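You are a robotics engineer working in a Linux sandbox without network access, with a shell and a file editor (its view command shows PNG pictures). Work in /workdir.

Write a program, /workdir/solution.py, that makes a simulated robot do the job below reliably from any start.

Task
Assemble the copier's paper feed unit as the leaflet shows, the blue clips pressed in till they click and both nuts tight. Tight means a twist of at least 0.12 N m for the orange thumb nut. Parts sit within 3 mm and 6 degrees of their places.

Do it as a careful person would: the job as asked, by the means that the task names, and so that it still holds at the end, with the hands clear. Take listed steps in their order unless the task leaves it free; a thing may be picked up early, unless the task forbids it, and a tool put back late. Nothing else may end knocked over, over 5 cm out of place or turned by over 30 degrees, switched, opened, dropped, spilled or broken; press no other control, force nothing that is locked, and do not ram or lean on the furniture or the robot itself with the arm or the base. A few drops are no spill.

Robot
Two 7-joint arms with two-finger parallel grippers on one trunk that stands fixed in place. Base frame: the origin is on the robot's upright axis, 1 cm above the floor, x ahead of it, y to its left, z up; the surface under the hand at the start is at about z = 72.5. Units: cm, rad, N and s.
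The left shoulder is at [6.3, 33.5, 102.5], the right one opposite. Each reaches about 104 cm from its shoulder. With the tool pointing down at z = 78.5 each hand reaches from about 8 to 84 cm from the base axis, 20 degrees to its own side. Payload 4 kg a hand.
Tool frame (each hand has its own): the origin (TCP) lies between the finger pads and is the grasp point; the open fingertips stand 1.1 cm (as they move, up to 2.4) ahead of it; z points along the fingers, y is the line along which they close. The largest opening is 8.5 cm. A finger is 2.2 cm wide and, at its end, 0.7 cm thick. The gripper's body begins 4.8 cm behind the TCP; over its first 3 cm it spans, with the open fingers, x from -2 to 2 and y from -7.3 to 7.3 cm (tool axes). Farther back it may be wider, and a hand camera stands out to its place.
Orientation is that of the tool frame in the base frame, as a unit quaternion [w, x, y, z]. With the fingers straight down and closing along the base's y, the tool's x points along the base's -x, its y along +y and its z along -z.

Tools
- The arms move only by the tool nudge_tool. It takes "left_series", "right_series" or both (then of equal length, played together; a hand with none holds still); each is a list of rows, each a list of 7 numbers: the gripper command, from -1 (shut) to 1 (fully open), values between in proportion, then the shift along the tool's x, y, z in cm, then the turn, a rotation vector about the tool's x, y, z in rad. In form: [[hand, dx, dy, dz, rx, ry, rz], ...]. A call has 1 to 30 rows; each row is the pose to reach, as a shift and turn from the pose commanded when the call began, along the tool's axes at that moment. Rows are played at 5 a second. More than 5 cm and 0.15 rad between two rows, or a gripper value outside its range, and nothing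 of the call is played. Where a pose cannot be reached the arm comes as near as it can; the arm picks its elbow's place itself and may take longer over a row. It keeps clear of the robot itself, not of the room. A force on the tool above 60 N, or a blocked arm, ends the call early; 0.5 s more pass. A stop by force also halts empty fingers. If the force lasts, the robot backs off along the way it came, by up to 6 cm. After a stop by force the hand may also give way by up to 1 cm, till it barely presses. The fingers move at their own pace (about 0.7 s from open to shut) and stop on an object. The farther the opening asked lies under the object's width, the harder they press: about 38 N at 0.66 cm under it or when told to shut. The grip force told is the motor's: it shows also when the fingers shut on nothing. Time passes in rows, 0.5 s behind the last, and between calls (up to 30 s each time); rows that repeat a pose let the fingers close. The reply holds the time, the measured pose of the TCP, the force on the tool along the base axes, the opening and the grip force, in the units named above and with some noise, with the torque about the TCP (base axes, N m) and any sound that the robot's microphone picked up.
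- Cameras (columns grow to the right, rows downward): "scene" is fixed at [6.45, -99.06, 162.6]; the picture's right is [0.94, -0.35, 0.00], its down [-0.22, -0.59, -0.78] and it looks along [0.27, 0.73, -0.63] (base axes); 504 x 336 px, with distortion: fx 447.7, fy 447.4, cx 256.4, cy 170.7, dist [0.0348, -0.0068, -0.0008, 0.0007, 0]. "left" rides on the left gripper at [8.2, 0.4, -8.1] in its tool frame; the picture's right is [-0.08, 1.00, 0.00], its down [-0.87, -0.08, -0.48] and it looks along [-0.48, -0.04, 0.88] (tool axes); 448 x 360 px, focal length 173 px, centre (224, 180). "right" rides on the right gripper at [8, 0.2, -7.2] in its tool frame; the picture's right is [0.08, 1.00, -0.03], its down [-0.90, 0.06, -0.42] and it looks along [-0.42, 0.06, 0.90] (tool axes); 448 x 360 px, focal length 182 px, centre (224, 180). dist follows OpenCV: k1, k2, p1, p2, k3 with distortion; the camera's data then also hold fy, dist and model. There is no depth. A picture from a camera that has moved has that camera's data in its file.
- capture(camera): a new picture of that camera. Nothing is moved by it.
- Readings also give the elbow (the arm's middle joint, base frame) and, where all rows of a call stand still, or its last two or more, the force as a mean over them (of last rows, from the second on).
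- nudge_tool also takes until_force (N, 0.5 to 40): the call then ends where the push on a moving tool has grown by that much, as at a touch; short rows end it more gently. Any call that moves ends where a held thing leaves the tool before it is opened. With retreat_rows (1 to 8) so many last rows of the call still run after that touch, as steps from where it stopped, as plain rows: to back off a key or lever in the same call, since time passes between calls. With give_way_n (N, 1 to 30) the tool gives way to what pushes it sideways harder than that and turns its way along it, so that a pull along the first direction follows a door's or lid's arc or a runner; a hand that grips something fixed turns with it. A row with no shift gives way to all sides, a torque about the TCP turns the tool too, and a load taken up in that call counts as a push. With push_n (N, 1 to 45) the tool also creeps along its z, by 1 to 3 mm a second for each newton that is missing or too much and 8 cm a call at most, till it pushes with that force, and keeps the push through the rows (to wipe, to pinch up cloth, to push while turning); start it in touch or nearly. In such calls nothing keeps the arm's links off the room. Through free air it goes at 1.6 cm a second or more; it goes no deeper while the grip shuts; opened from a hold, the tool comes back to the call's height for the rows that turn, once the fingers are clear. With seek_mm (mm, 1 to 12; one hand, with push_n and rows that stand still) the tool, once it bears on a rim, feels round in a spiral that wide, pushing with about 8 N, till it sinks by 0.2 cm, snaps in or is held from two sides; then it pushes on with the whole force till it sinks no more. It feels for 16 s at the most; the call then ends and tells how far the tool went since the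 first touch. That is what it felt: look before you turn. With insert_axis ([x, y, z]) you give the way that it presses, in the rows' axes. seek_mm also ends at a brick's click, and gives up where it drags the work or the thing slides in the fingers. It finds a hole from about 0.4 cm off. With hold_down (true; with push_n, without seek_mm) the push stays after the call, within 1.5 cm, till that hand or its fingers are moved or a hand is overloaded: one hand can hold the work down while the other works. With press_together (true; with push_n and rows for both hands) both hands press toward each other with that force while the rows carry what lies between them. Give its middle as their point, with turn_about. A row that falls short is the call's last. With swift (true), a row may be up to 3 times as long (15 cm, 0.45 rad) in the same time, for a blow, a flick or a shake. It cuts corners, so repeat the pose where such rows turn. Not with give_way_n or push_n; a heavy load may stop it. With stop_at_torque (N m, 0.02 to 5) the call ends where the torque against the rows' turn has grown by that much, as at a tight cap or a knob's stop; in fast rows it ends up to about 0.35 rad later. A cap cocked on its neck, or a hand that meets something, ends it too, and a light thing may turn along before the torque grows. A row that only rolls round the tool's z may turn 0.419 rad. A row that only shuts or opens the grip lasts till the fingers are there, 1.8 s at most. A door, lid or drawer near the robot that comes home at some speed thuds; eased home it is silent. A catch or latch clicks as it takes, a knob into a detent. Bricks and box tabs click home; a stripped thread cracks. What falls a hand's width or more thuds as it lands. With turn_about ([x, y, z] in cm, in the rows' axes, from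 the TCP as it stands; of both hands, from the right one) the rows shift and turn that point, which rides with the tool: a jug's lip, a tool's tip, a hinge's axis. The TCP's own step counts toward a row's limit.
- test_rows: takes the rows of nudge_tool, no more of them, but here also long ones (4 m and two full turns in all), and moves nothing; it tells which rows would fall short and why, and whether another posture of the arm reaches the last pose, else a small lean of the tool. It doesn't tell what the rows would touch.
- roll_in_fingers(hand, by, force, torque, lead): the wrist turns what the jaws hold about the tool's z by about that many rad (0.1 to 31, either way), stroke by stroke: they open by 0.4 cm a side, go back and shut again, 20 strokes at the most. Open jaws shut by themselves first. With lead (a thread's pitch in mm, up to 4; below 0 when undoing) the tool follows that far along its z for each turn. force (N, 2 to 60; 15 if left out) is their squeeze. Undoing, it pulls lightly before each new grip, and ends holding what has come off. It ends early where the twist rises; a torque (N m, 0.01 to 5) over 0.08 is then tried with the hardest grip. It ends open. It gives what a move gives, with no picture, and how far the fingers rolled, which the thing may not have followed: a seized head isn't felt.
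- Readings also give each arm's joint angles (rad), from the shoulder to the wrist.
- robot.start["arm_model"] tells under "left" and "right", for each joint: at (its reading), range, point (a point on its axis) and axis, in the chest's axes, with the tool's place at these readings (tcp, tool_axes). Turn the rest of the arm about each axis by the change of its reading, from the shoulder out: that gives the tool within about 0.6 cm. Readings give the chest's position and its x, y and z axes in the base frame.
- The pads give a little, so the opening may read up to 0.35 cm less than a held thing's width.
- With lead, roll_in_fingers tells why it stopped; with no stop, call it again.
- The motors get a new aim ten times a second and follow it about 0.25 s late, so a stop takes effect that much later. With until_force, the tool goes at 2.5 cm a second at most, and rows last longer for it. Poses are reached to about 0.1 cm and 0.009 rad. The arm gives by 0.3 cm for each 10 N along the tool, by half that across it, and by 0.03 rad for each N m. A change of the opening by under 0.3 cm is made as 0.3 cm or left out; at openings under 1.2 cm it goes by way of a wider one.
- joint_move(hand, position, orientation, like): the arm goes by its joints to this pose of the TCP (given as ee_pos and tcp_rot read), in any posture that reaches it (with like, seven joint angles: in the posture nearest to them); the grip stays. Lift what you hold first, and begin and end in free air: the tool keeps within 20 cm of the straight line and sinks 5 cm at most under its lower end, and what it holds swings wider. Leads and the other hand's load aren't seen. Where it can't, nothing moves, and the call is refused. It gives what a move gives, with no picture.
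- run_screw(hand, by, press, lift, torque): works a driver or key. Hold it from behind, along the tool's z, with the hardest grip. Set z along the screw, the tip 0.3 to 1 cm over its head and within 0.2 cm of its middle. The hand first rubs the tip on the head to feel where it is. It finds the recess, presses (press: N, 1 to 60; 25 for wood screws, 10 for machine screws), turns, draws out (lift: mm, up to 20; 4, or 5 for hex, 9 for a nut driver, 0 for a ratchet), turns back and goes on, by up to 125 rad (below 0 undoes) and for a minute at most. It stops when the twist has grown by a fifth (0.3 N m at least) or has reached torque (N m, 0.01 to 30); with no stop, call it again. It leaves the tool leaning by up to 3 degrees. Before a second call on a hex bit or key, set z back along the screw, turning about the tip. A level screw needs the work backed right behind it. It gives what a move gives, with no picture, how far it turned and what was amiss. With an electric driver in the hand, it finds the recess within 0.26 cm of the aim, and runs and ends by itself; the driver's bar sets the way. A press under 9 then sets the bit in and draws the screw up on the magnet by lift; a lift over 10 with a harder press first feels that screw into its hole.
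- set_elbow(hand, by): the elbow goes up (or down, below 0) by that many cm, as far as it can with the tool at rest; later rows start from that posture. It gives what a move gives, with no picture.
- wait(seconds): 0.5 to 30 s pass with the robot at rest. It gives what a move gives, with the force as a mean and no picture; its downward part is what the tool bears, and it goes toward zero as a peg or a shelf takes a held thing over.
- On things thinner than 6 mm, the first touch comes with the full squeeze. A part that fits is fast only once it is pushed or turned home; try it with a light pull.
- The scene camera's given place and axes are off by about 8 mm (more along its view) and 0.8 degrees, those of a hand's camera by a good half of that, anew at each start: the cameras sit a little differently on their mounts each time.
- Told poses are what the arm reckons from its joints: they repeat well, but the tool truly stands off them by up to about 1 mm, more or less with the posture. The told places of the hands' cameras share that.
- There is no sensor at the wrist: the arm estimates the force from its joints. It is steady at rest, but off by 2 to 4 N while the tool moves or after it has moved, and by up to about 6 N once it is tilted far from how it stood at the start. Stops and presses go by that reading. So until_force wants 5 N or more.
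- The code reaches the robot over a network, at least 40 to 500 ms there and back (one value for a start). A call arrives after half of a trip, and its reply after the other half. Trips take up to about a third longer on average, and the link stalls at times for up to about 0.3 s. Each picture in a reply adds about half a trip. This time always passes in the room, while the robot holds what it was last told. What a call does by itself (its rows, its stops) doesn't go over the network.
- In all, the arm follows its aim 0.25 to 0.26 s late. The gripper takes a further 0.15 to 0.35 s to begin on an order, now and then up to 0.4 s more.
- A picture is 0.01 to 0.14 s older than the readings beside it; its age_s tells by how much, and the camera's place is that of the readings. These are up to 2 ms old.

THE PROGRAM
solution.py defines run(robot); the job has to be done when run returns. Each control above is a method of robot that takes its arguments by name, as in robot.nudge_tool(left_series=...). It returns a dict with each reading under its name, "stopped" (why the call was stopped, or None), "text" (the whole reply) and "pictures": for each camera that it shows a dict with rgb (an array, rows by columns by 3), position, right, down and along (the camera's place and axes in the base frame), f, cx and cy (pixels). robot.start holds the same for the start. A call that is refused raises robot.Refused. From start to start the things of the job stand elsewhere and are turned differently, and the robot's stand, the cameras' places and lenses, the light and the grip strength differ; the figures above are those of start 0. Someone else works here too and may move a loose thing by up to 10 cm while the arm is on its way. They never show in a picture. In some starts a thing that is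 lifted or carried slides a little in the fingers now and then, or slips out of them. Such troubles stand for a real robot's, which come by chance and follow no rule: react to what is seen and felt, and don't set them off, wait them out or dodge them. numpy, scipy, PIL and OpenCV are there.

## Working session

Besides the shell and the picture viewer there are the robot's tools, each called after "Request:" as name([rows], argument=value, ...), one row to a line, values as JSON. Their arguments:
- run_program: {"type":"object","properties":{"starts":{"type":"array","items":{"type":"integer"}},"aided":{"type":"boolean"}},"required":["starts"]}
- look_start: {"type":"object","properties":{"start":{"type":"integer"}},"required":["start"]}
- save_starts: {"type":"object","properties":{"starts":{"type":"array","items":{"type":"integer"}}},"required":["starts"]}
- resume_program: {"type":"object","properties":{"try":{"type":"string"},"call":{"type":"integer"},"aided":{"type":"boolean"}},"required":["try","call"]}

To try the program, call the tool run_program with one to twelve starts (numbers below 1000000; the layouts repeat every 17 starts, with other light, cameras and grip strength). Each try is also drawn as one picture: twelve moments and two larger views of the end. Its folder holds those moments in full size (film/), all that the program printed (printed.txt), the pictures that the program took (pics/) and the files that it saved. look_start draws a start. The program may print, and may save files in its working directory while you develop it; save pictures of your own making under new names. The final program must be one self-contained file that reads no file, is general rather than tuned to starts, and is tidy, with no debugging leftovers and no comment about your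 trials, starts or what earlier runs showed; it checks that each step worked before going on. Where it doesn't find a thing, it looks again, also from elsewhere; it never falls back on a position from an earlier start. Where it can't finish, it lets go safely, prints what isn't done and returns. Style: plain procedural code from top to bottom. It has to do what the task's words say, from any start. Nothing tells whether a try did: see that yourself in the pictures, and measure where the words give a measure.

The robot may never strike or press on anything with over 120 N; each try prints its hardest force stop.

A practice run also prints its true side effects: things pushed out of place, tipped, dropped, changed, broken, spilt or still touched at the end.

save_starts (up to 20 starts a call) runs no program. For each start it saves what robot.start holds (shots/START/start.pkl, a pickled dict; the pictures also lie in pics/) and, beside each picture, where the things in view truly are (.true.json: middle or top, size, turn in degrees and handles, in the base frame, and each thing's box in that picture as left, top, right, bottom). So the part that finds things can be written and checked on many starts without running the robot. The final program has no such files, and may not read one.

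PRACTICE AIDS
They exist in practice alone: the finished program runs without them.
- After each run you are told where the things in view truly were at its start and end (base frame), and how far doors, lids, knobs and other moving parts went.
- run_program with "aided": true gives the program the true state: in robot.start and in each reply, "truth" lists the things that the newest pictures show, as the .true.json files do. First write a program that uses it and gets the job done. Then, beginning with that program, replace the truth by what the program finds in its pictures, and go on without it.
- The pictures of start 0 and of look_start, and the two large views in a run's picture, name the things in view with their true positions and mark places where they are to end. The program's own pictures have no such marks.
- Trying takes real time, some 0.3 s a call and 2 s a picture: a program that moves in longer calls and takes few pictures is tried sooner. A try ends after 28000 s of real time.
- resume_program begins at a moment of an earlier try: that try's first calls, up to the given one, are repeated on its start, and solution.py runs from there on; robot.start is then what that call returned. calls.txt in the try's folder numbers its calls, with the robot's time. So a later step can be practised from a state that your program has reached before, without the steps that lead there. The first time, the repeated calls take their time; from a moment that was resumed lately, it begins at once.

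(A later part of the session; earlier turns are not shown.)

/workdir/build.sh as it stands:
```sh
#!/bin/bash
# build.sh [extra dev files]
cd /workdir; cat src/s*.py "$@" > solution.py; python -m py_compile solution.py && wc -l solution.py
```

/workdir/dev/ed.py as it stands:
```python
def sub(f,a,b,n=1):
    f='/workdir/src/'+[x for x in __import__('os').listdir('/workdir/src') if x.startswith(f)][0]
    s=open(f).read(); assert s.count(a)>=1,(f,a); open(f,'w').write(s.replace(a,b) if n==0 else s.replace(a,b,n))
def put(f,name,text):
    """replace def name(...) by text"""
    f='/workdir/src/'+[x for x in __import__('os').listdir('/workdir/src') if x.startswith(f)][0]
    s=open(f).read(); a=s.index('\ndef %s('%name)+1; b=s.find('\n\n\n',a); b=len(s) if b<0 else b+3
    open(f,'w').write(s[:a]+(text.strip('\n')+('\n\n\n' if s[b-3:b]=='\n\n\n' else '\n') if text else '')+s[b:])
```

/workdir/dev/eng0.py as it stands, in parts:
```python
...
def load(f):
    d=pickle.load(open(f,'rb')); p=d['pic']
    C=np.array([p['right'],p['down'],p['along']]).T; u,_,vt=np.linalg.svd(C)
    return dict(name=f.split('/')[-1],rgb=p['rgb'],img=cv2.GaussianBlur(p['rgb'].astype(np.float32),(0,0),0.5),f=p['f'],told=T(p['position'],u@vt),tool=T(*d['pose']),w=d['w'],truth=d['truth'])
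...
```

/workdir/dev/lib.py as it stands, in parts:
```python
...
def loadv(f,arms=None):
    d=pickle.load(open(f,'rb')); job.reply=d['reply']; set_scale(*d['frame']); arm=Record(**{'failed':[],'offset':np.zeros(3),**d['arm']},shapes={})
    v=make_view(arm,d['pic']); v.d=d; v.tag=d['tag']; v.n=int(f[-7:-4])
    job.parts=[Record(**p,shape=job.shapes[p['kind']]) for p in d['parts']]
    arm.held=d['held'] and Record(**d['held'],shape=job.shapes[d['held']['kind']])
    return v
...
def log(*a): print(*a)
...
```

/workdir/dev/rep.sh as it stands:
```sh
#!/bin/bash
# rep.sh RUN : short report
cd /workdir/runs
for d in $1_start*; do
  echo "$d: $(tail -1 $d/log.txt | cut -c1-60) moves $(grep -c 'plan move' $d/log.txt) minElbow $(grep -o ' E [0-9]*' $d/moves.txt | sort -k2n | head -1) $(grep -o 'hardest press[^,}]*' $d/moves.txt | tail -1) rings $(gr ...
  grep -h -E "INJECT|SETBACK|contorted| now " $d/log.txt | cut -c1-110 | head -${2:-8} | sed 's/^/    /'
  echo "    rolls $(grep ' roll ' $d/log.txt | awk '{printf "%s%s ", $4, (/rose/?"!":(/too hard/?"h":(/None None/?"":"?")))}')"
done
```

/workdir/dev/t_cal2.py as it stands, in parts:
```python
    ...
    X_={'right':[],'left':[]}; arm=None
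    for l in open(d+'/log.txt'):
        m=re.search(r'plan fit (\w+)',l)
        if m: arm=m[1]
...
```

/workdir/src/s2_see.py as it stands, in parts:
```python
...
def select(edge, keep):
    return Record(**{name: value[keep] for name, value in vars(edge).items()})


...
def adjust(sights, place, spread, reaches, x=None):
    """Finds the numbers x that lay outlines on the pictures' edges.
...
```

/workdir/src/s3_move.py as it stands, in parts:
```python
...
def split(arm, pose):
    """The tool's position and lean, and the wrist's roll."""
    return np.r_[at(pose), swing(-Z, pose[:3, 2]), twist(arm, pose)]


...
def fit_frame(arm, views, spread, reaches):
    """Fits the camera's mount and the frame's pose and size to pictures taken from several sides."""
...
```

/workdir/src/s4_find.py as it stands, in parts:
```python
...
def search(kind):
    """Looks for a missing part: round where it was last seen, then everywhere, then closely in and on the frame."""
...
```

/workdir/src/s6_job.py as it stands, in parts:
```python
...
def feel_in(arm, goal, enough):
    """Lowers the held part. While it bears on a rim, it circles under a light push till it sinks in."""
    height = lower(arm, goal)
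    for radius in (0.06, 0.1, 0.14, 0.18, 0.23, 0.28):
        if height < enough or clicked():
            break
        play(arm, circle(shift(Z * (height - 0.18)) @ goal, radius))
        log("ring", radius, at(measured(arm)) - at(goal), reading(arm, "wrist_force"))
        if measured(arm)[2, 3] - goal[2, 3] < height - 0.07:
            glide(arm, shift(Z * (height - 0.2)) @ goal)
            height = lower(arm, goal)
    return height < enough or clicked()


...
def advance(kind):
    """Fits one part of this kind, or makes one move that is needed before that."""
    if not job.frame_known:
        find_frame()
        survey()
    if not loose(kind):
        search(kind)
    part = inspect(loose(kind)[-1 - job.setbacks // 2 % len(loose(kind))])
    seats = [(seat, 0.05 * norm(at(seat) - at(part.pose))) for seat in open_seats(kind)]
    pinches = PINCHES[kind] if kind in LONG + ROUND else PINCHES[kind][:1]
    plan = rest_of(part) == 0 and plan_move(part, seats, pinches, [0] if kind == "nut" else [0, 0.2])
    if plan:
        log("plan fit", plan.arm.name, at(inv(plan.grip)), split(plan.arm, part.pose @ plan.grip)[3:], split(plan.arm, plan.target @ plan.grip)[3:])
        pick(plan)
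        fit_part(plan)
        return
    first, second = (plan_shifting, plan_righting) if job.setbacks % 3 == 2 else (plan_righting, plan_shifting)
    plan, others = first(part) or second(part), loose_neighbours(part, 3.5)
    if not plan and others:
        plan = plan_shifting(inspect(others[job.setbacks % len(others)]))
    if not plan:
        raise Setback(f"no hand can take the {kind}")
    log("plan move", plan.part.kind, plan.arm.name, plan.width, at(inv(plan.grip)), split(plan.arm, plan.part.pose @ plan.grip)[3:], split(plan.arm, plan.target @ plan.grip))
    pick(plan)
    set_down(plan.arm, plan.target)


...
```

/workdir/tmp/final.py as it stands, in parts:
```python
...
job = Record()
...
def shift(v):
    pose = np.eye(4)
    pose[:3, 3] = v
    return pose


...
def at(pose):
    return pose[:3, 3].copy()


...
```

View /workdir/tmp/a.png

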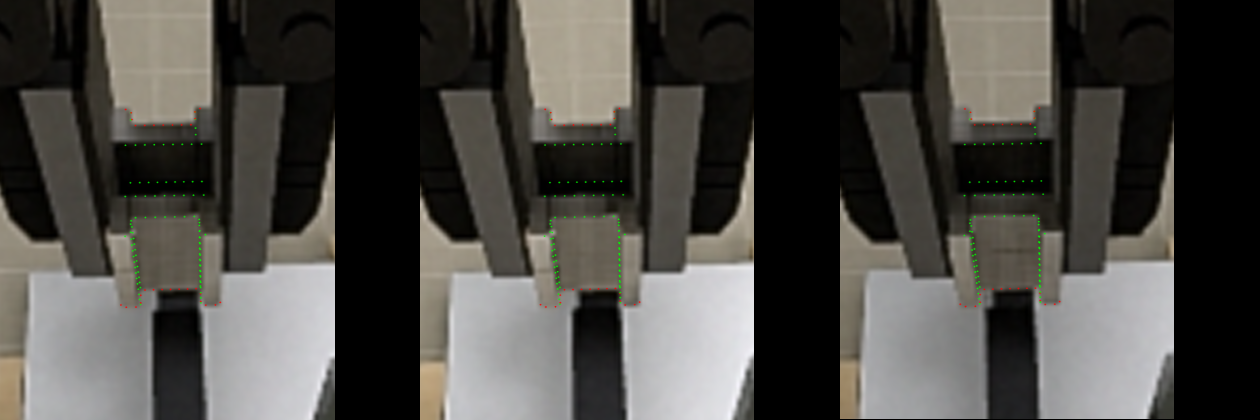

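```bash
cd /workdir/dev && grep -c "sees_frame_at" ../src/s3_move.py && cat > t_cal3.py <<'E'
from lib import *
import re,lib
def felt(d,s):
    Zs={'right':[],'left':[]}; arm=kind=None
    for l in open(d+'/log.txt'):
        m=re.search(r'plan fit (\w+)',l)
        if m: arm=m[1]; first=True
        if 'plan move' in l: first=False
        m=re.search(r'== (\w+)',l)
        if m: kind=m[1]; first=False
        m=re.search(r' lowered \[(.*?)\]',l)
        if m and kind=='bearing' and first:
            z=float(m[1].split()[2]); first=False; Zs[arm].append(z-2.4*s if z>1.5 else z)
    return Zs
for d in sys.argv[1:]:
    for name in ('right','left'):
        fs=[f for f in sorted(glob.glob(d+'/v*.pkl'))[3:20] if (lambda x:x['arm']['name']==name and x['tag']!='survey')(pickle.load(open(f,'rb')))]
        V=[loadv(f) for f in fs]; arm=V[-1].arm
        for v in V: v.arm=arm
        job.scale=V[-1].d['frame'][1]; job._s=0
        sp=[0.2,0.2,0.3]+[0.015]*3+[1,1,1,.05,.04]
        ag=fit_frame(arm,V,sp,[2,1.5,1.5]); both=arm.mount; s0=job.scale
        fx=[]
        for v in V:
            x,a=adjust([(v,finger_outline)],lambda x:[inv(both@shift(x))],[0.3]*3,[3,2,1.5]); fx.append(x[2])
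        keep=lib.finger_outline; lib.finger_outline=lambda v,p:select(keep(v,p),slice(0,0))
        fit_frame(arm,V,[0.6,0.6,0.6]+sp[3:],[2,1.5,1.5]); lib.finger_outline=keep
        z=felt(d,s0)[name]
        print(d[9:].replace('start',''),name[0],len(V),'felt',np.round(z,2).tolist(),'fingers',np.round(fx,2).tolist(),'frame-only',(at(arm.mount)-at(both)).round(2).tolist(),'s %.4f %.4f'%(s0,job.scale),'open',V[0].opening,flush=True)
E
(python t_cal3.py ../runs/027_start20[4-7] ../runs/026_start10[369] > /tmp/p1.txt 2>&1 &); python t_cal3.py ../runs/027_start20[89] ../runs/027_start21? ../runs/026_start11[47] ../runs/024_start102; sleep 3; cat /tmp/p1.txt
```

```text
2
27_208 r 7 felt [-0.08, -0.06] fingers [0.0, -0.01, -0.01, 0.0, 0.01, -0.01, -0.01] frame-only [0.0, -0.02, -0.07] s 0.9405 0.9423 open 8.52
27_208 l 7 felt [0.05, 0.01] fingers [-0.0, -0.0, -0.01, -0.01, -0.0, -0.01, -0.01] frame-only [0.03, 0.03, -0.1] s 0.9395 0.9435 open 8.52
27_209 r 7 felt [-0.03] fingers [-0.0, 0.01, -0.01, 0.0, -0.0, -0.02, -0.01] frame-only [-0.07, -0.01, 0.22] s 0.9583 0.9497 open 8.52
27_209 l 7 felt [0.03, -0.02, 0.03] fingers [0.0, 0.01, -0.0, -0.0, 0.01, -0.01, -0.0] frame-only [-0.05, 0.02, -0.04] s 0.9603 0.9582 open 8.52
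27_210 r 7 felt [0.08, 0.06, 0.11, 0.0] fingers [-0.0, 0.05, 0.02, 0.03, 0.01, 0.01, 0.01] frame-only [-0.06, -0.01, 0.15] s 0.9841 0.9775 open 8.51
27_210 l 3 felt [] fingers [-0.0, 0.0, -0.01] frame-only [0.07, 0.05, -0.09] s 1.0005 1.0082 open 8.51
27_211 r 7 felt [0.05, 0.1] fingers [0.0, -0.0, 0.01, 0.02, 0.02, -0.01, -0.01] frame-only [-0.07, 0.05, -0.02] s 0.9254 0.9235 open 8.53
27_211 l 7 felt [-0.02, 0.05] fingers [0.0, 0.01, -0.01, 0.0, 0.01, -0.01, 0.0] frame-only [0.01, 0.03, -0.12] s 0.9301 0.9332 open 8.53
26_114 r 7 felt [0.03, 0.09] fingers [-0.0, 0.01, -0.01, 0.0, 0.0, -0.01, -0.01] frame-only [-0.05, 0.02, 0.09] s 0.9695 0.9639 open 8.52
26_114 l 7 felt [0.04, 0.03] fingers [0.0, 0.01, 0.01, 0.0, 0.0, 0.01, 0.0] frame-only [-0.0, -0.02, -0.07] s 0.9645 0.9670 open 8.52
26_117 r 7 felt [0.06] fingers [0.0, 0.02, 0.0, 0.01, 0.0, -0.0, 0.01] frame-only [-0.03, -0.03, -0.12] s 0.9745 0.9759 open 8.51
26_117 l 7 felt [0.1, 0.07, 0.05] fingers [-0.0, 0.03, 0.01, 0.02, 0.03, 0.01, -0.0] frame-only [0.02, 0.04, -0.0] s 0.9741 0.9748 open 8.51
24_102 r 7 felt [0.03, 0.01, 0.06] fingers [0.0, 0.02, 0.02, 0.02, 0.02, 0.01, 0.01] frame-only [-0.02, -0.02, -0.03] s 0.9629 0.9628 open 8.5
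24_102 l 7 felt [-0.02] fingers [-0.0, 0.0, -0.01, 0.0, -0.0, -0.01, -0.01] frame-only [0.01, 0.03, -0.04] s 0.9686 0.9696 open 8.5
27_204 r 7 felt [0.02, 0.0, 0.04] fingers [0.0, -0.0, 0.0, -0.0, 0.01, -0.0, -0.01] frame-only [-0.11, 0.02, 0.07] s 0.9695 0.9635 open 8.53
27_204 l 7 felt [0.01] fingers [0.0, 0.01, 0.01, 0.01, 0.01, -0.01, 0.0] frame-only [0.01, 0.03, -0.12] s 0.9726 0.9756 open 8.53
27_205 r 7 felt [0.01, -0.01, -0.05] fingers [0.0, 0.03, 0.01, 0.01, 0.0, -0.0, 0.01] frame-only [-0.05, -0.01, -0.01] s 0.9555 0.9543 open 8.53
27_205 l 7 felt [0.02] fingers [0.0, 0.03, 0.0, 0.0, -0.01, -0.01, -0.01] frame-only [-0.04, 0.0, 0.01] s 0.9541 0.9522 open 8.53
27_206 r 7 felt [-0.04, 0.01] fingers [-0.0, -0.01, 0.0, 0.04, 0.01, -0.01, -0.0] frame-only [0.0, -0.04, 0.0] s 0.9791 0.9797 open 8.5
27_206 l 7 felt [0.06, 0.04] fingers [0.0, 0.01, -0.01, 0.01, 0.02, -0.02, -0.01] frame-only [-0.05, 0.01, 0.04] s 0.9837 0.9794 open 8.5
27_207 r 7 felt [-0.22, -0.22, -0.25] fingers [0.0, 0.0, 0.0, 0.01, 0.01, -0.0, -0.0] frame-only [-0.05, -0.06, -0.02] s 0.9758 0.9738 open 8.53
27_207 l 6 felt [-0.01, -0.02] fingers [0.0, 0.02, 0.03, 0.03, 0.02, 0.02] frame-only [0.04, 0.02, -0.15] s 0.9665 0.9730 open 8.53
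26_103 r 7 felt [-0.02, 0.02, 0.02] fingers [-0.0, 0.0, -0.01, 0.0, 0.01, -0.02, -0.01] frame-only [-0.09, 0.02, 0.17] s 0.9566 0.9478 open 8.53
26_103 l 7 felt [0.03] fingers [0.01, 0.03, 0.01, 0.02, 0.02, -0.0, 0.0] frame-only [-0.01, 0.03, -0.12] s 0.9563 0.9589 open 8.53
26_106 r 7 felt [0.1, 0.02, 0.07] fingers [0.0, 0.0, -0.0, -0.01, 0.0, -0.01, -0.02] frame-only [-0.13, -0.01, 0.12] s 0.9424 0.9324 open 8.52
26_106 l 7 felt [0.01] fingers [0.0, 0.02, 0.01, 0.01, 0.01, 0.01, 0.01] frame-only [0.01, -0.01, -0.08] s 0.9471 0.9490 open 8.52
26_109 r 7 felt [0.01, 0.05] fingers [-0.0, 0.03, 0.02, 0.02, 0.01, 0.01, -0.01] frame-only [-0.03, -0.02, 0.07] s 0.9268 0.9241 open 8.52
26_109 l 7 felt [0.09, 0.03] fingers [0.0, 0.08, 0.04, 0.04, 0.04, 0.03, 0.03] frame-only [-0.05, 0.01, -0.18] s 0.9287 0.9317 open 8.52
```

```bash
cd /workdir/dev && cat > e_.py <<'E'
from ed import *
sub('s6','(0.06, 0.1, 0.14, 0.18, 0.23, 0.28)','(0.06, 0.1, 0.14, 0.18, 0.23, 0.28, 0.34)')
E
python e_.py; cd ..; rm -rf runs/00[2-9]_start*/v*.pkl runs/01[0-3]_start*/v*.pkl; cp -r src tmp/src_028; ./build.sh dev/dbg.py; grep -n "offset\b" src/s*.py | grep -v offsets | cut -c1-160
```

```text
1753 solution.py
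src/s2_see.py:8:    tool = shift(arm.offset) @ told_pose(picture) @ inv(arm.told_mount)
src/s3_move.py:16:    pose = shift(reading(arm, "ee_pos") + arm.offset)
src/s3_move.py:313:                     offset=np.zeros(3), shapes={}, failed=[])
src/s3_move.py:343:    right.offset, right.pose = right.offset + gap, shift(gap) @ right.pose
src/s4_find.py:54:    """How well the shape matches the picture when it is shifted by each offset: about its matching outline, in cm."""
src/s4_find.py:113:    """Each pose, shifted by the offset at which it matches best."""
```

Request:
run_program(starts=[207,212,213,214,215,216,217,218], aided=true)

```text
start 207: the program ran to its end; ended at 1289 s after 629 calls; force stops 0; side effects: none; picture: runs/028_start207/film.png
truly, at the start (base frame, cm): pad spring middle [49.1, -12.6, 75.4], turned 28.0 degrees; cork separation pad middle [48.9, -6.8, 75.8], turned -92.0 degrees; white bearing middle [41.0, 22.2, 75.1], turned 0.0 degrees; white bearing middle [45.4, 26.1, 75.7], turned -43.0 degrees; white bearing middle [61.6, -39.3, 75.7], turned 108.0 degrees; white bearing middle [72.8, -15.9, 75.6], turned 39.0 degrees; green pick roller shaft middle [69.7, 22.2, 77.5], turned -92.0 degrees; black transport roller shaft middle [68.1, -30.0, 77.5], turned -92.0 degrees; paper guide middle [62.4, 20.6, 76.2], turned -92.0 degrees; blue bearing clip middle [42.0, -16.3, 75.4], turned -94.0 degrees; blue bearing clip middle [47.3, 11.1, 75.4], turned -66.0 degrees; blue bearing clip middle [45.1, -0.9, 75.4], turned -127.0 degrees; blue bearing clip middle [40.0, -25.5, 74.9], turned 178.0 degrees; orange thumb nut middle [72.3, -5.0, 75.5], turned -132.0 degrees; orange thumb nut middle [51.6, -26.0, 75.5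], turned -49.0 degrees; feed unit frame middle [59.7, -3.2, 78.0], turned -92.0 degrees
truly, at the end (base frame, cm): white bearing middle [57.5, 6.1, 78.0], turned 89.0 degrees; white bearing middle [62.2, 6.0, 78.0], turned -91.0 degrees; white bearing middle [57.2, -12.4, 78.0], turned 89.0 degrees; white bearing middle [61.9, -12.5, 78.0], turned 89.0 degrees; green pick roller shaft middle [57.4, -3.6, 78.5], turned -91.0 degrees; black transport roller shaft middle [62.1, -3.7, 78.5], turned -91.0 degrees; paper guide middle [59.8, -3.2, 80.6], turned -91.0 degrees; blue bearing clip middle [57.1, -12.4, 79.9], turned 89.0 degrees; blue bearing clip middle [62.3, 6.0, 79.9], turned -92.0 degrees; blue bearing clip middle [57.6, 6.1, 79.9], turned 88.0 degrees; blue bearing clip middle [61.8, -12.5, 79.9], turned 88.0 degrees; orange thumb nut middle [59.9, 3.4, 81.2], turned -122.0 degrees
The feed unit is assembled.

start 212: the program ran to its end; ended at 1650 s after 816 calls; force stops 0; side effects: none; picture: runs/028_start212/film.png
truly, at the start (base frame, cm): pad spring middle [42.0, -2.4, 74.5], turned 62.0 degrees; cork separation pad middle [39.3, -6.8, 75.0], turned -85.0 degrees; white bearing middle [29.8, 8.4, 74.2], turned 92.0 degrees; white bearing middle [30.0, 0.6, 74.1], turned -35.0 degrees; white bearing middle [41.6, -24.8, 74.8], turned -112.0 degrees; white bearing middle [51.2, -23.1, 74.8], turned 129.0 degrees; green pick roller shaft middle [56.5, 23.7, 76.6], turned 95.0 degrees; black transport roller shaft middle [60.6, -27.5, 76.6], turned -85.0 degrees; paper guide middle [49.6, 21.3, 75.3], turned -85.0 degrees; blue bearing clip middle [32.8, 6.8, 74.6], turned 148.0 degrees; blue bearing clip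 middle [31.3, 16.0, 74.6], turned -61.0 degrees; blue bearing clip middle [38.4, -25.9, 74.6], turned 10.0 degrees; blue bearing clip middle [60.9, -9.7, 74.6], turned -164.0 degrees; orange thumb nut middle [56.6, -35.4, 74.6], turned -9.0 degrees; orange thumb nut middle [33.3, -4.0, 74.6], turned 86.0 degrees; feed unit frame middle [49.5, -2.2, 77.1], turned -85.0 degrees
truly, at the end (base frame, cm): cork separation pad middle [47.2, -2.4, 75.9], turned -86.0 degrees; white bearing middle [51.2, 7.0, 77.1], turned 94.0 degrees; white bearing middle [47.9, -11.5, 77.1], turned -86.0 degrees; white bearing middle [46.6, 6.7, 77.1], turned -86.0 degrees; white bearing middle [52.5, -11.1, 77.1], turned 94.0 degrees; green pick roller shaft middle [47.3, -2.8, 77.5], turned -86.0 degrees; black transport roller shaft middle [51.9, -2.5, 77.5], turned -86.0 degrees; paper guide middle [49.6, -2.2, 79.6], turned -86.0 degrees; blue bearing clip middle [47.9, -11.5, 78.9], turned -85.0 degrees; blue bearing clip middle [46.6, 6.7, 78.9], turned 94.0 degrees; blue bearing clip middle [51.2, 7.0, 78.9], turned -86.0 degrees; blue bearing clip middle [52.5, -11.1, 78.9], turned 95.0 degrees; orange thumb nut middle [49.1, 4.3, 80.2], turned -150.0 degrees; orange thumb nut middle [50.0, -8.7, 80.2], turned -40.0 degrees
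The feed unit is assembled.

start 213: the program ran to its end; ended at 1597 s after 878 calls; force stops 0; side effects: none; picture: runs/028_start213/film.png
truly, at the start (base frame, cm): pad spring middle [34.1, 6.9, 73.7], turned -100.0 degrees; cork separation pad middle [34.6, -7.9, 74.1], turned -93.0 degrees; white bearing middle [28.8, -1.5, 74.0], turned -157.0 degrees; white bearing middle [32.0, 12.4, 74.0], turned 129.0 degrees; white bearing middle [44.0, -42.0, 74.0], turned -35.0 degrees; white bearing middle [58.1, -12.0, 74.0], turned 169.0 degrees; green pick roller shaft middle [55.4, 19.2, 75.7], turned 87.0 degrees; black transport roller shaft middle [52.4, -30.7, 75.7], turned -93.0 degrees; paper guide middle [48.2, 18.9, 74.5], turned 98.0 degrees; blue bearing clip middle [30.8, -16.9, 73.8], turned -176.0 degrees; blue bearing clip middle [30.6, 20.8, 73.8], turned 66.0 degrees; blue bearing clip middle [28.7, 2.7, 73.8], turned -119.0 degrees; blue bearing clip middle [26.2, -15.1, 73.3], turned 163.0 degrees; orange thumb nut middle [56.6, -0.1, 73.8], turned -8.0 degrees; orange thumb nut middle [46.4, -21.4, 73.8], turned -14.0 degrees; feed unit frame middle [45.1, -4.8, 76.2], turned -93.0 degrees
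truly, at the end (base frame, cm): cork separation pad middle [42.9, -4.6, 75.1], turned -94.0 degrees; white bearing middle [43.5, 4.2, 76.2], turned -94.0 degrees; white bearing middle [48.0, 3.9, 76.2], turned 86.0 degrees; white bearing middle [42.4, -13.5, 76.2], turned -94.0 degrees; green pick roller shaft middle [42.9, -5.1, 76.7], turned -94.0 degrees; black transport roller shaft middle [47.4, -5.3, 76.7], turned -94.0 degrees; paper guide middle [45.2, -4.8, 78.7], turned 86.0 degrees; blue bearing clip middle [48.0, 3.9, 78.0], turned -94.0 degrees; blue bearing clip middle [42.3, -13.5, 78.0], turned -94.0 degrees; blue bearing clip middle [43.5, 4.2, 78.0], turned 86.0 degrees; blue bearing clip middle [46.8, -13.8, 78.0], turned 86.0 degrees; orange thumb nut middle [45.6, 1.5, 79.2], turned -56.0 degrees; orange thumb nut middle [44.7, -11.1, 79.2], turned -74.0 degrees
The feed unit is assembled.

start 214: the program ran to its end; ended at 1229 s after 666 calls; force stops 0; side effects: none; picture: runs/028_start214/film.png
truly, at the start (base frame, cm): pad spring middle [50.1, 8.5, 75.1], turned 94.0 degrees; cork separation pad middle [49.2, -4.2, 75.6], turned -84.0 degrees; white bearing middle [41.7, 20.9, 75.4], turned -127.0 degrees; white bearing middle [41.2, 13.3, 75.4], turned 167.0 degrees; white bearing middle [72.9, -11.6, 75.4], turned 109.0 degrees; white bearing middle [46.5, -19.5, 75.4], turned 129.0 degrees; green pick roller shaft middle [65.9, 26.9, 77.2], turned -84.0 degrees; black transport roller shaft middle [71.0, -24.5, 77.2], turned -84.0 degrees; paper guide middle [58.0, 23.0, 76.0], turned 112.0 degrees; blue bearing clip middle [44.8, 1.6, 75.2], turned 48.0 degrees; blue bearing clip middle [42.8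, 9.6, 75.2], turned 135.0 degrees; blue bearing clip middle [73.7, -0.8, 75.2], turned 75.0 degrees; blue bearing clip middle [43.7, -27.9, 74.7], turned -174.0 degrees; orange thumb nut middle [67.8, -11.3, 75.2], turned 34.0 degrees; orange thumb nut middle [68.9, 6.6, 75.2], turned -93.0 degrees; feed unit frame middle [59.3, 0.7, 77.7], turned -84.0 degrees
truly, at the end (base frame, cm): cork separation pad middle [57.1, 0.5, 76.5], turned -85.0 degrees; white bearing middle [60.8, 10.1, 77.7], turned -84.0 degrees; white bearing middle [56.2, 9.6, 77.7], turned 96.0 degrees; white bearing middle [62.6, -8.2, 77.7], turned 96.0 degrees; white bearing middle [58.0, -8.6, 77.7], turned 96.0 degrees; green pick roller shaft middle [57.2, 0.0, 78.2], turned -84.0 degrees; black transport roller shaft middle [61.7, 0.5, 78.2], turned -84.0 degrees; paper guide middle [59.5, 0.7, 80.3], turned 95.0 degrees; blue bearing clip middle [60.8, 10.0, 79.6], turned -85.0 degrees; blue bearing clip middle [62.6, -8.2, 79.6], turned -84.0 degrees; blue bearing clip middle [56.2, 9.6, 79.6], turned -84.0 degrees; blue bearing clip middle [58.0, -8.6, 79.6], turned 95.0 degrees; orange thumb nut middle [60.0, -5.8, 80.8], turned -1.0 degrees; orange thumb nut middle [58.8, 7.2, 80.8], turned -136.0 degrees
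The feed unit is assembled.

start 215: the program ran to its end; ended at 1618 s after 704 calls; force stops 0; side effects: none; picture: runs/028_start215/film.png
truly, at the start (base frame, cm): pad spring middle [38.5, 3.4, 74.4], turned -156.0 degrees; cork separation pad middle [38.7, -7.3, 74.9], turned -90.0 degrees; white bearing middle [32.2, -6.9, 74.7], turned -172.0 degrees; white bearing middle [37.2, 25.5, 74.7], turned 42.0 degrees; white bearing middle [58.7, -11.4, 74.7], turned -95.0 degrees; white bearing middle [62.0, -16.8, 74.7], turned -68.0 degrees; green pick roller shaft middle [58.6, 21.8, 76.5], turned -90.0 degrees; black transport roller shaft middle [58.2, -29.8, 76.5], turned -90.0 degrees; paper guide middle [50.3, 21.9, 75.1], turned -116.0 degrees; blue bearing clip middle [36.9, -13.1, 74.5], turned 25.0 degrees; blue bearing clip middle [34.3, 1.8, 74.5], turned -106.0 degrees; blue bearing clip middle [57.9, -1.9, 74.5], turned 28.0 degrees; blue bearing clip middle [31.7, -28.1, 74.5], turned 138.0 degrees; orange thumb nut middle [36.2, -19.5, 74.6], turned 87.0 degrees; orange thumb nut middle [49.1, -24.8, 74.6], turned 92.0 degrees; feed unit frame middle [49.3, -3.5, 77.1], turned -90.0 degrees
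truly, at the end (base frame, cm): white bearing middle [46.9, -12.7, 77.0], turned 90.0 degrees; white bearing middle [47.1, 5.6, 77.0], turned 90.0 degrees; white bearing middle [51.6, -12.8, 77.0], turned -90.0 degrees; green pick roller shaft middle [47.0, -4.0, 77.5], turned -91.0 degrees; black transport roller shaft middle [51.6, -4.0, 77.5], turned -90.0 degrees; paper guide middle [49.3, -3.5, 79.6], turned -91.0 degrees; blue bearing clip middle [51.7, 5.6, 78.9], turned 89.0 degrees; blue bearing clip middle [51.6, -12.7, 78.9], turned -90.0 degrees; blue bearing clip middle [46.9, -12.7, 78.9], turned 89.0 degrees; blue bearing clip middle [47.1, 5.6, 78.9], turned 90.0 degrees; orange thumb nut middle [49.3, -10.1, 80.2], turned 10.0 degrees; orange thumb nut middle [49.4, 3.0, 80.2], turned 21.0 degrees
The feed unit is assembled.

start 216: the program ran to its end; ended at 1540 s after 775 calls; force stops 0; side effects: none; picture: runs/028_start216/film.png
truly, at the start (base frame, cm): pad spring middle [42.0, -0.9, 74.8], turned 180.0 degrees; cork separation pad middle [43.2, -5.0, 75.2], turned -93.0 degrees; white bearing middle [38.0, 12.8, 75.1], turned 171.0 degrees; white bearing middle [44.0, 12.2, 75.1], turned 172.0 degrees; white bearing middle [35.7, -31.1, 75.1], turned -16.0 degrees; white bearing middle [63.9, -4.1, 75.1], turned 105.0 degrees; green pick roller shaft middle [64.1, 23.4, 76.9], turned -93.0 degrees; black transport roller shaft middle [61.8, -28.2, 76.9], turned -93.0 degrees; paper guide middle [56.9, 21.9, 75.6], turned -93.0 degrees; blue bearing clip middle [39.9, 16.7, 74.9], turned -7.0 degrees; blue bearing clip middle [42.0, 26.4, 74.9], turned -172.0 degrees; blue bearing clip middle [34.5,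 -14.7, 74.3], turned -2.0 degrees; blue bearing clip middle [38.2, -20.8, 74.9], turned 127.0 degrees; orange thumb nut middle [39.7, -12.4, 74.9], turned -141.0 degrees; orange thumb nut middle [66.2, -9.1, 74.9], turned 155.0 degrees; feed unit frame middle [53.9, -1.6, 77.4], turned -93.0 degrees
truly, at the end (base frame, cm): cork separation pad middle [51.6, -1.4, 76.2], turned -93.0 degrees; white bearing middle [52.0, 7.7, 77.4], turned -93.0 degrees; green pick roller shaft middle [51.6, -1.9, 77.8], turned -92.0 degrees; black transport roller shaft middle [56.2, -2.1, 77.8], turned -92.0 degrees; paper guide middle [54.0, -1.6, 80.0], turned -93.0 degrees; blue bearing clip middle [56.6, 7.5, 79.2], turned 87.0 degrees; blue bearing clip middle [55.8, -10.8, 79.2], turned -93.0 degrees; blue bearing clip middle [52.0, 7.7, 79.2], turned 87.0 degrees; blue bearing clip middle [51.2, -10.6, 79.2], turned 88.0 degrees; orange thumb nut middle [53.6, -8.1, 80.5], turned 75.0 degrees; orange thumb nut middle [54.2, 5.0, 80.5], turned 15.0 degrees
The feed unit is assembled.

start 217: the program ran to its end; ended at 1368 s after 662 calls; force stops 0; side effects: none; picture: runs/028_start217/film.png
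truly, at the start (base frame, cm): pad spring middle [60.3, 6.2, 75.2], turned -45.0 degrees; cork separation pad middle [57.1, -3.8, 75.7], turned -96.0 degrees; white bearing middle [55.0, 18.9, 75.5], turned -65.0 degrees; white bearing middle [56.2, 11.6, 75.5], turned -169.0 degrees; white bearing middle [74.8, -9.7, 75.5], turned 20.0 degrees; white bearing middle [67.8, -34.6, 75.5], turned 120.0 degrees; green pick roller shaft middle [79.1, 22.1, 77.3], turned 84.0 degrees; black transport roller shaft middle [73.5, -27.4, 77.3], turned -96.0 degrees; paper guide middle [72.0, 21.1, 76.1], turned -96.0 degrees; blue bearing clip middle [55.7, 30.0, 75.3], turned 177.0 degrees; blue bearing clip middle [82.1, -0.3, 75.3], turned -172.0 degrees; blue bearing clip middle [68.6, -25.5, 75.3], turned -28.0 degrees; blue bearing clip middle [60.1, -25.5, 75.6], turned 2.0 degrees; orange thumb nut middle [49.5, -12.9, 75.4], turned 172.0 degrees; orange thumb nut middle [59.9, -15.0, 75.4], turned 93.0 degrees; feed unit frame middle [67.6, -1.3, 77.8], turned -96.0 degrees
truly, at the end (base frame, cm): cork separation pad middle [65.6, -1.0, 76.6], turned -96.0 degrees; white bearing middle [71.0, 7.2, 77.7], turned -97.0 degrees; white bearing middle [69.0, -10.3, 77.7], turned 83.0 degrees; green pick roller shaft middle [65.5, -1.4, 78.2], turned -96.0 degrees; black transport roller shaft middle [69.9, -1.9, 78.2], turned -97.0 degrees; paper guide middle [67.8, -1.3, 80.2], turned -97.0 degrees; blue bearing clip middle [66.5, 7.7, 79.5], turned -96.0 degrees; blue bearing clip middle [64.5, -9.8, 79.5], turned 83.0 degrees; blue bearing clip middle [68.9, -10.3, 79.5], turned -97.0 degrees; blue bearing clip middle [70.9, 7.2, 79.5], turned -96.0 degrees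; orange thumb nut middle [67.0, -7.6, 80.7], turned 68.0 degrees; orange thumb nut middle [68.4, 5.0, 80.7], turned -25.0 degrees
truly, parts that move: blue mailer left front ear turns from 90 (shut) to 0 (open) degrees: -0 at the start, -0 to -0 on the way, -0 at the end
The feed unit is assembled.

start 218: the program ran to its end; ended at 1338 s after 655 calls; force stops 0; side effects: none; picture: runs/028_start218/film.png
truly, at the start (base frame, cm): pad spring middle [36.7, 17.6, 75.2], turned 119.0 degrees; cork separation pad middle [36.0, 3.6, 75.7], turned -87.0 degrees; white bearing middle [56.6, 16.2, 75.5], turned 89.0 degrees; white bearing middle [59.5, 18.6, 75.5], turned 84.0 degrees; white bearing middle [30.9, -6.1, 75.5], turned -64.0 degrees; white bearing middle [31.3, 5.2, 75.5], turned 60.0 degrees; green pick roller shaft middle [54.6, 34.5, 77.3], turned -87.0 degrees; black transport roller shaft middle [57.2, -18.2, 77.3], turned -87.0 degrees; paper guide middle [47.3, 32.3, 76.1], turned -87.0 degrees; blue bearing clip middle [27.8, 32.2, 75.3], turned 84.0 degrees; blue bearing clip middle [25.9, 14.7, 74.9], turned -137.0 degrees; blue bearing clip middle [55.8, 4.6, 75.3], turned 34.0 degrees; blue bearing clip middle [30.9, -2.5, 75.3], turned 130.0 degrees; orange thumb nut middle [30.4, -13.3, 75.3], turned -67.0 degrees; orange thumb nut middle [45.4, -9.5, 75.3], turned -32.0 degrees; feed unit frame middle [46.6, 8.1, 77.9], turned -87.0 degrees
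truly, at the end (base frame, cm): cork separation pad middle [44.3, 7.9, 76.7], turned -87.0 degrees; white bearing middle [48.5, 17.6, 77.8], turned 93.0 degrees; white bearing middle [44.8, -1.4, 77.8], turned -87.0 degrees; white bearing middle [43.8, 17.3, 77.8], turned 93.0 degrees; green pick roller shaft middle [44.3, 7.5, 78.3], turned -87.0 degrees; black transport roller shaft middle [49.1, 7.8, 78.3], turned -87.0 degrees; paper guide middle [46.6, 8.0, 80.5], turned -87.0 degrees; blue bearing clip middle [43.8, 17.3, 79.7], turned 93.0 degrees; blue bearing clip middle [49.5, -1.1, 79.7], turned -87.0 degrees; blue bearing clip middle [48.5, 17.5, 79.7], turned 93.0 degrees; blue bearing clip middle [44.7, -1.4, 79.7], turned 93.0 degrees; orange thumb nut middle [47.0, 1.4, 81.0], turned 81.0 degrees; orange thumb nut middle [46.3, 14.8, 81.0], turned 113.0 degrees
The feed unit is assembled.
```

```bash
cd /workdir; dev/rep.sh 028 12 | cut -c1-130
```

```text
028_start207: 1289 c629 END [] moves 6 minElbow  E 104  rings 11 slid 0
    rolls 14.14 26.7 36.81! 36.95! 14.31 26.88 37.42! 37.59! 
028_start212: 1649 c816 END [] moves 8 minElbow  E 100  rings 8 slid 0
    240 c165 SETBACK the bearing slipped
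    850 c533 SETBACK the clip slipped
    rolls 15.18 30.89 33.58! 33.6! 14.14 29.84 33.67! 33.68! 
028_start213: 1597 c878 END [] moves 9 minElbow  E 96  rings 47 slid 0
    250 c196 SETBACK the bearing did not go in
    324 c245 SETBACK the bearing did not go in
    709 c521 SETBACK the clip slipped
    rolls 14.66 30.37 44.51! 44.52! 14.66 30.37 44.75! 44.77! 
028_start214: 1229 c666 END [] moves 8 minElbow  E 105  rings 7 slid 1
    rolls 14.31 30.02 32.34! 32.36! 14.31 30.02 31.68! 31.68! 
028_start215: 1618 c704 END [] moves 8 minElbow  E 102  rings 9 slid 0
    178 c117 SETBACK the fingers missed the spring
    rolls 14.66 30.37 42.94 45.01! 45.05! 14.14 26.7 39.27 44.99! 45.01! 
028_start216: 1540 c775 END [] moves 8 minElbow  E 104  rings 10 slid 0
    272 c208 SETBACK the bearing is not where it was
    322 c243 SETBACK the bearing is not where it was
    720 c529 SETBACK the clip slipped
    rolls 14.49 27.05 42.76 46.56! 46.74! 13.96 29.67 42.24 46.25! 46.27! 
028_start217: 1368 c662 END [] moves 8 minElbow  E 106  rings 10 slid 0
    rolls 13.96 29.67 33.04! 33.06! 13.79 29.5 32.85! 32.86! 
028_start218: 1338 c655 END [] moves 7 minElbow  E 111  rings 8 slid 0
    rolls 14.31 30.02 41.24! 41.28! 14.66 30.37 41.03! 41.05! 
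```

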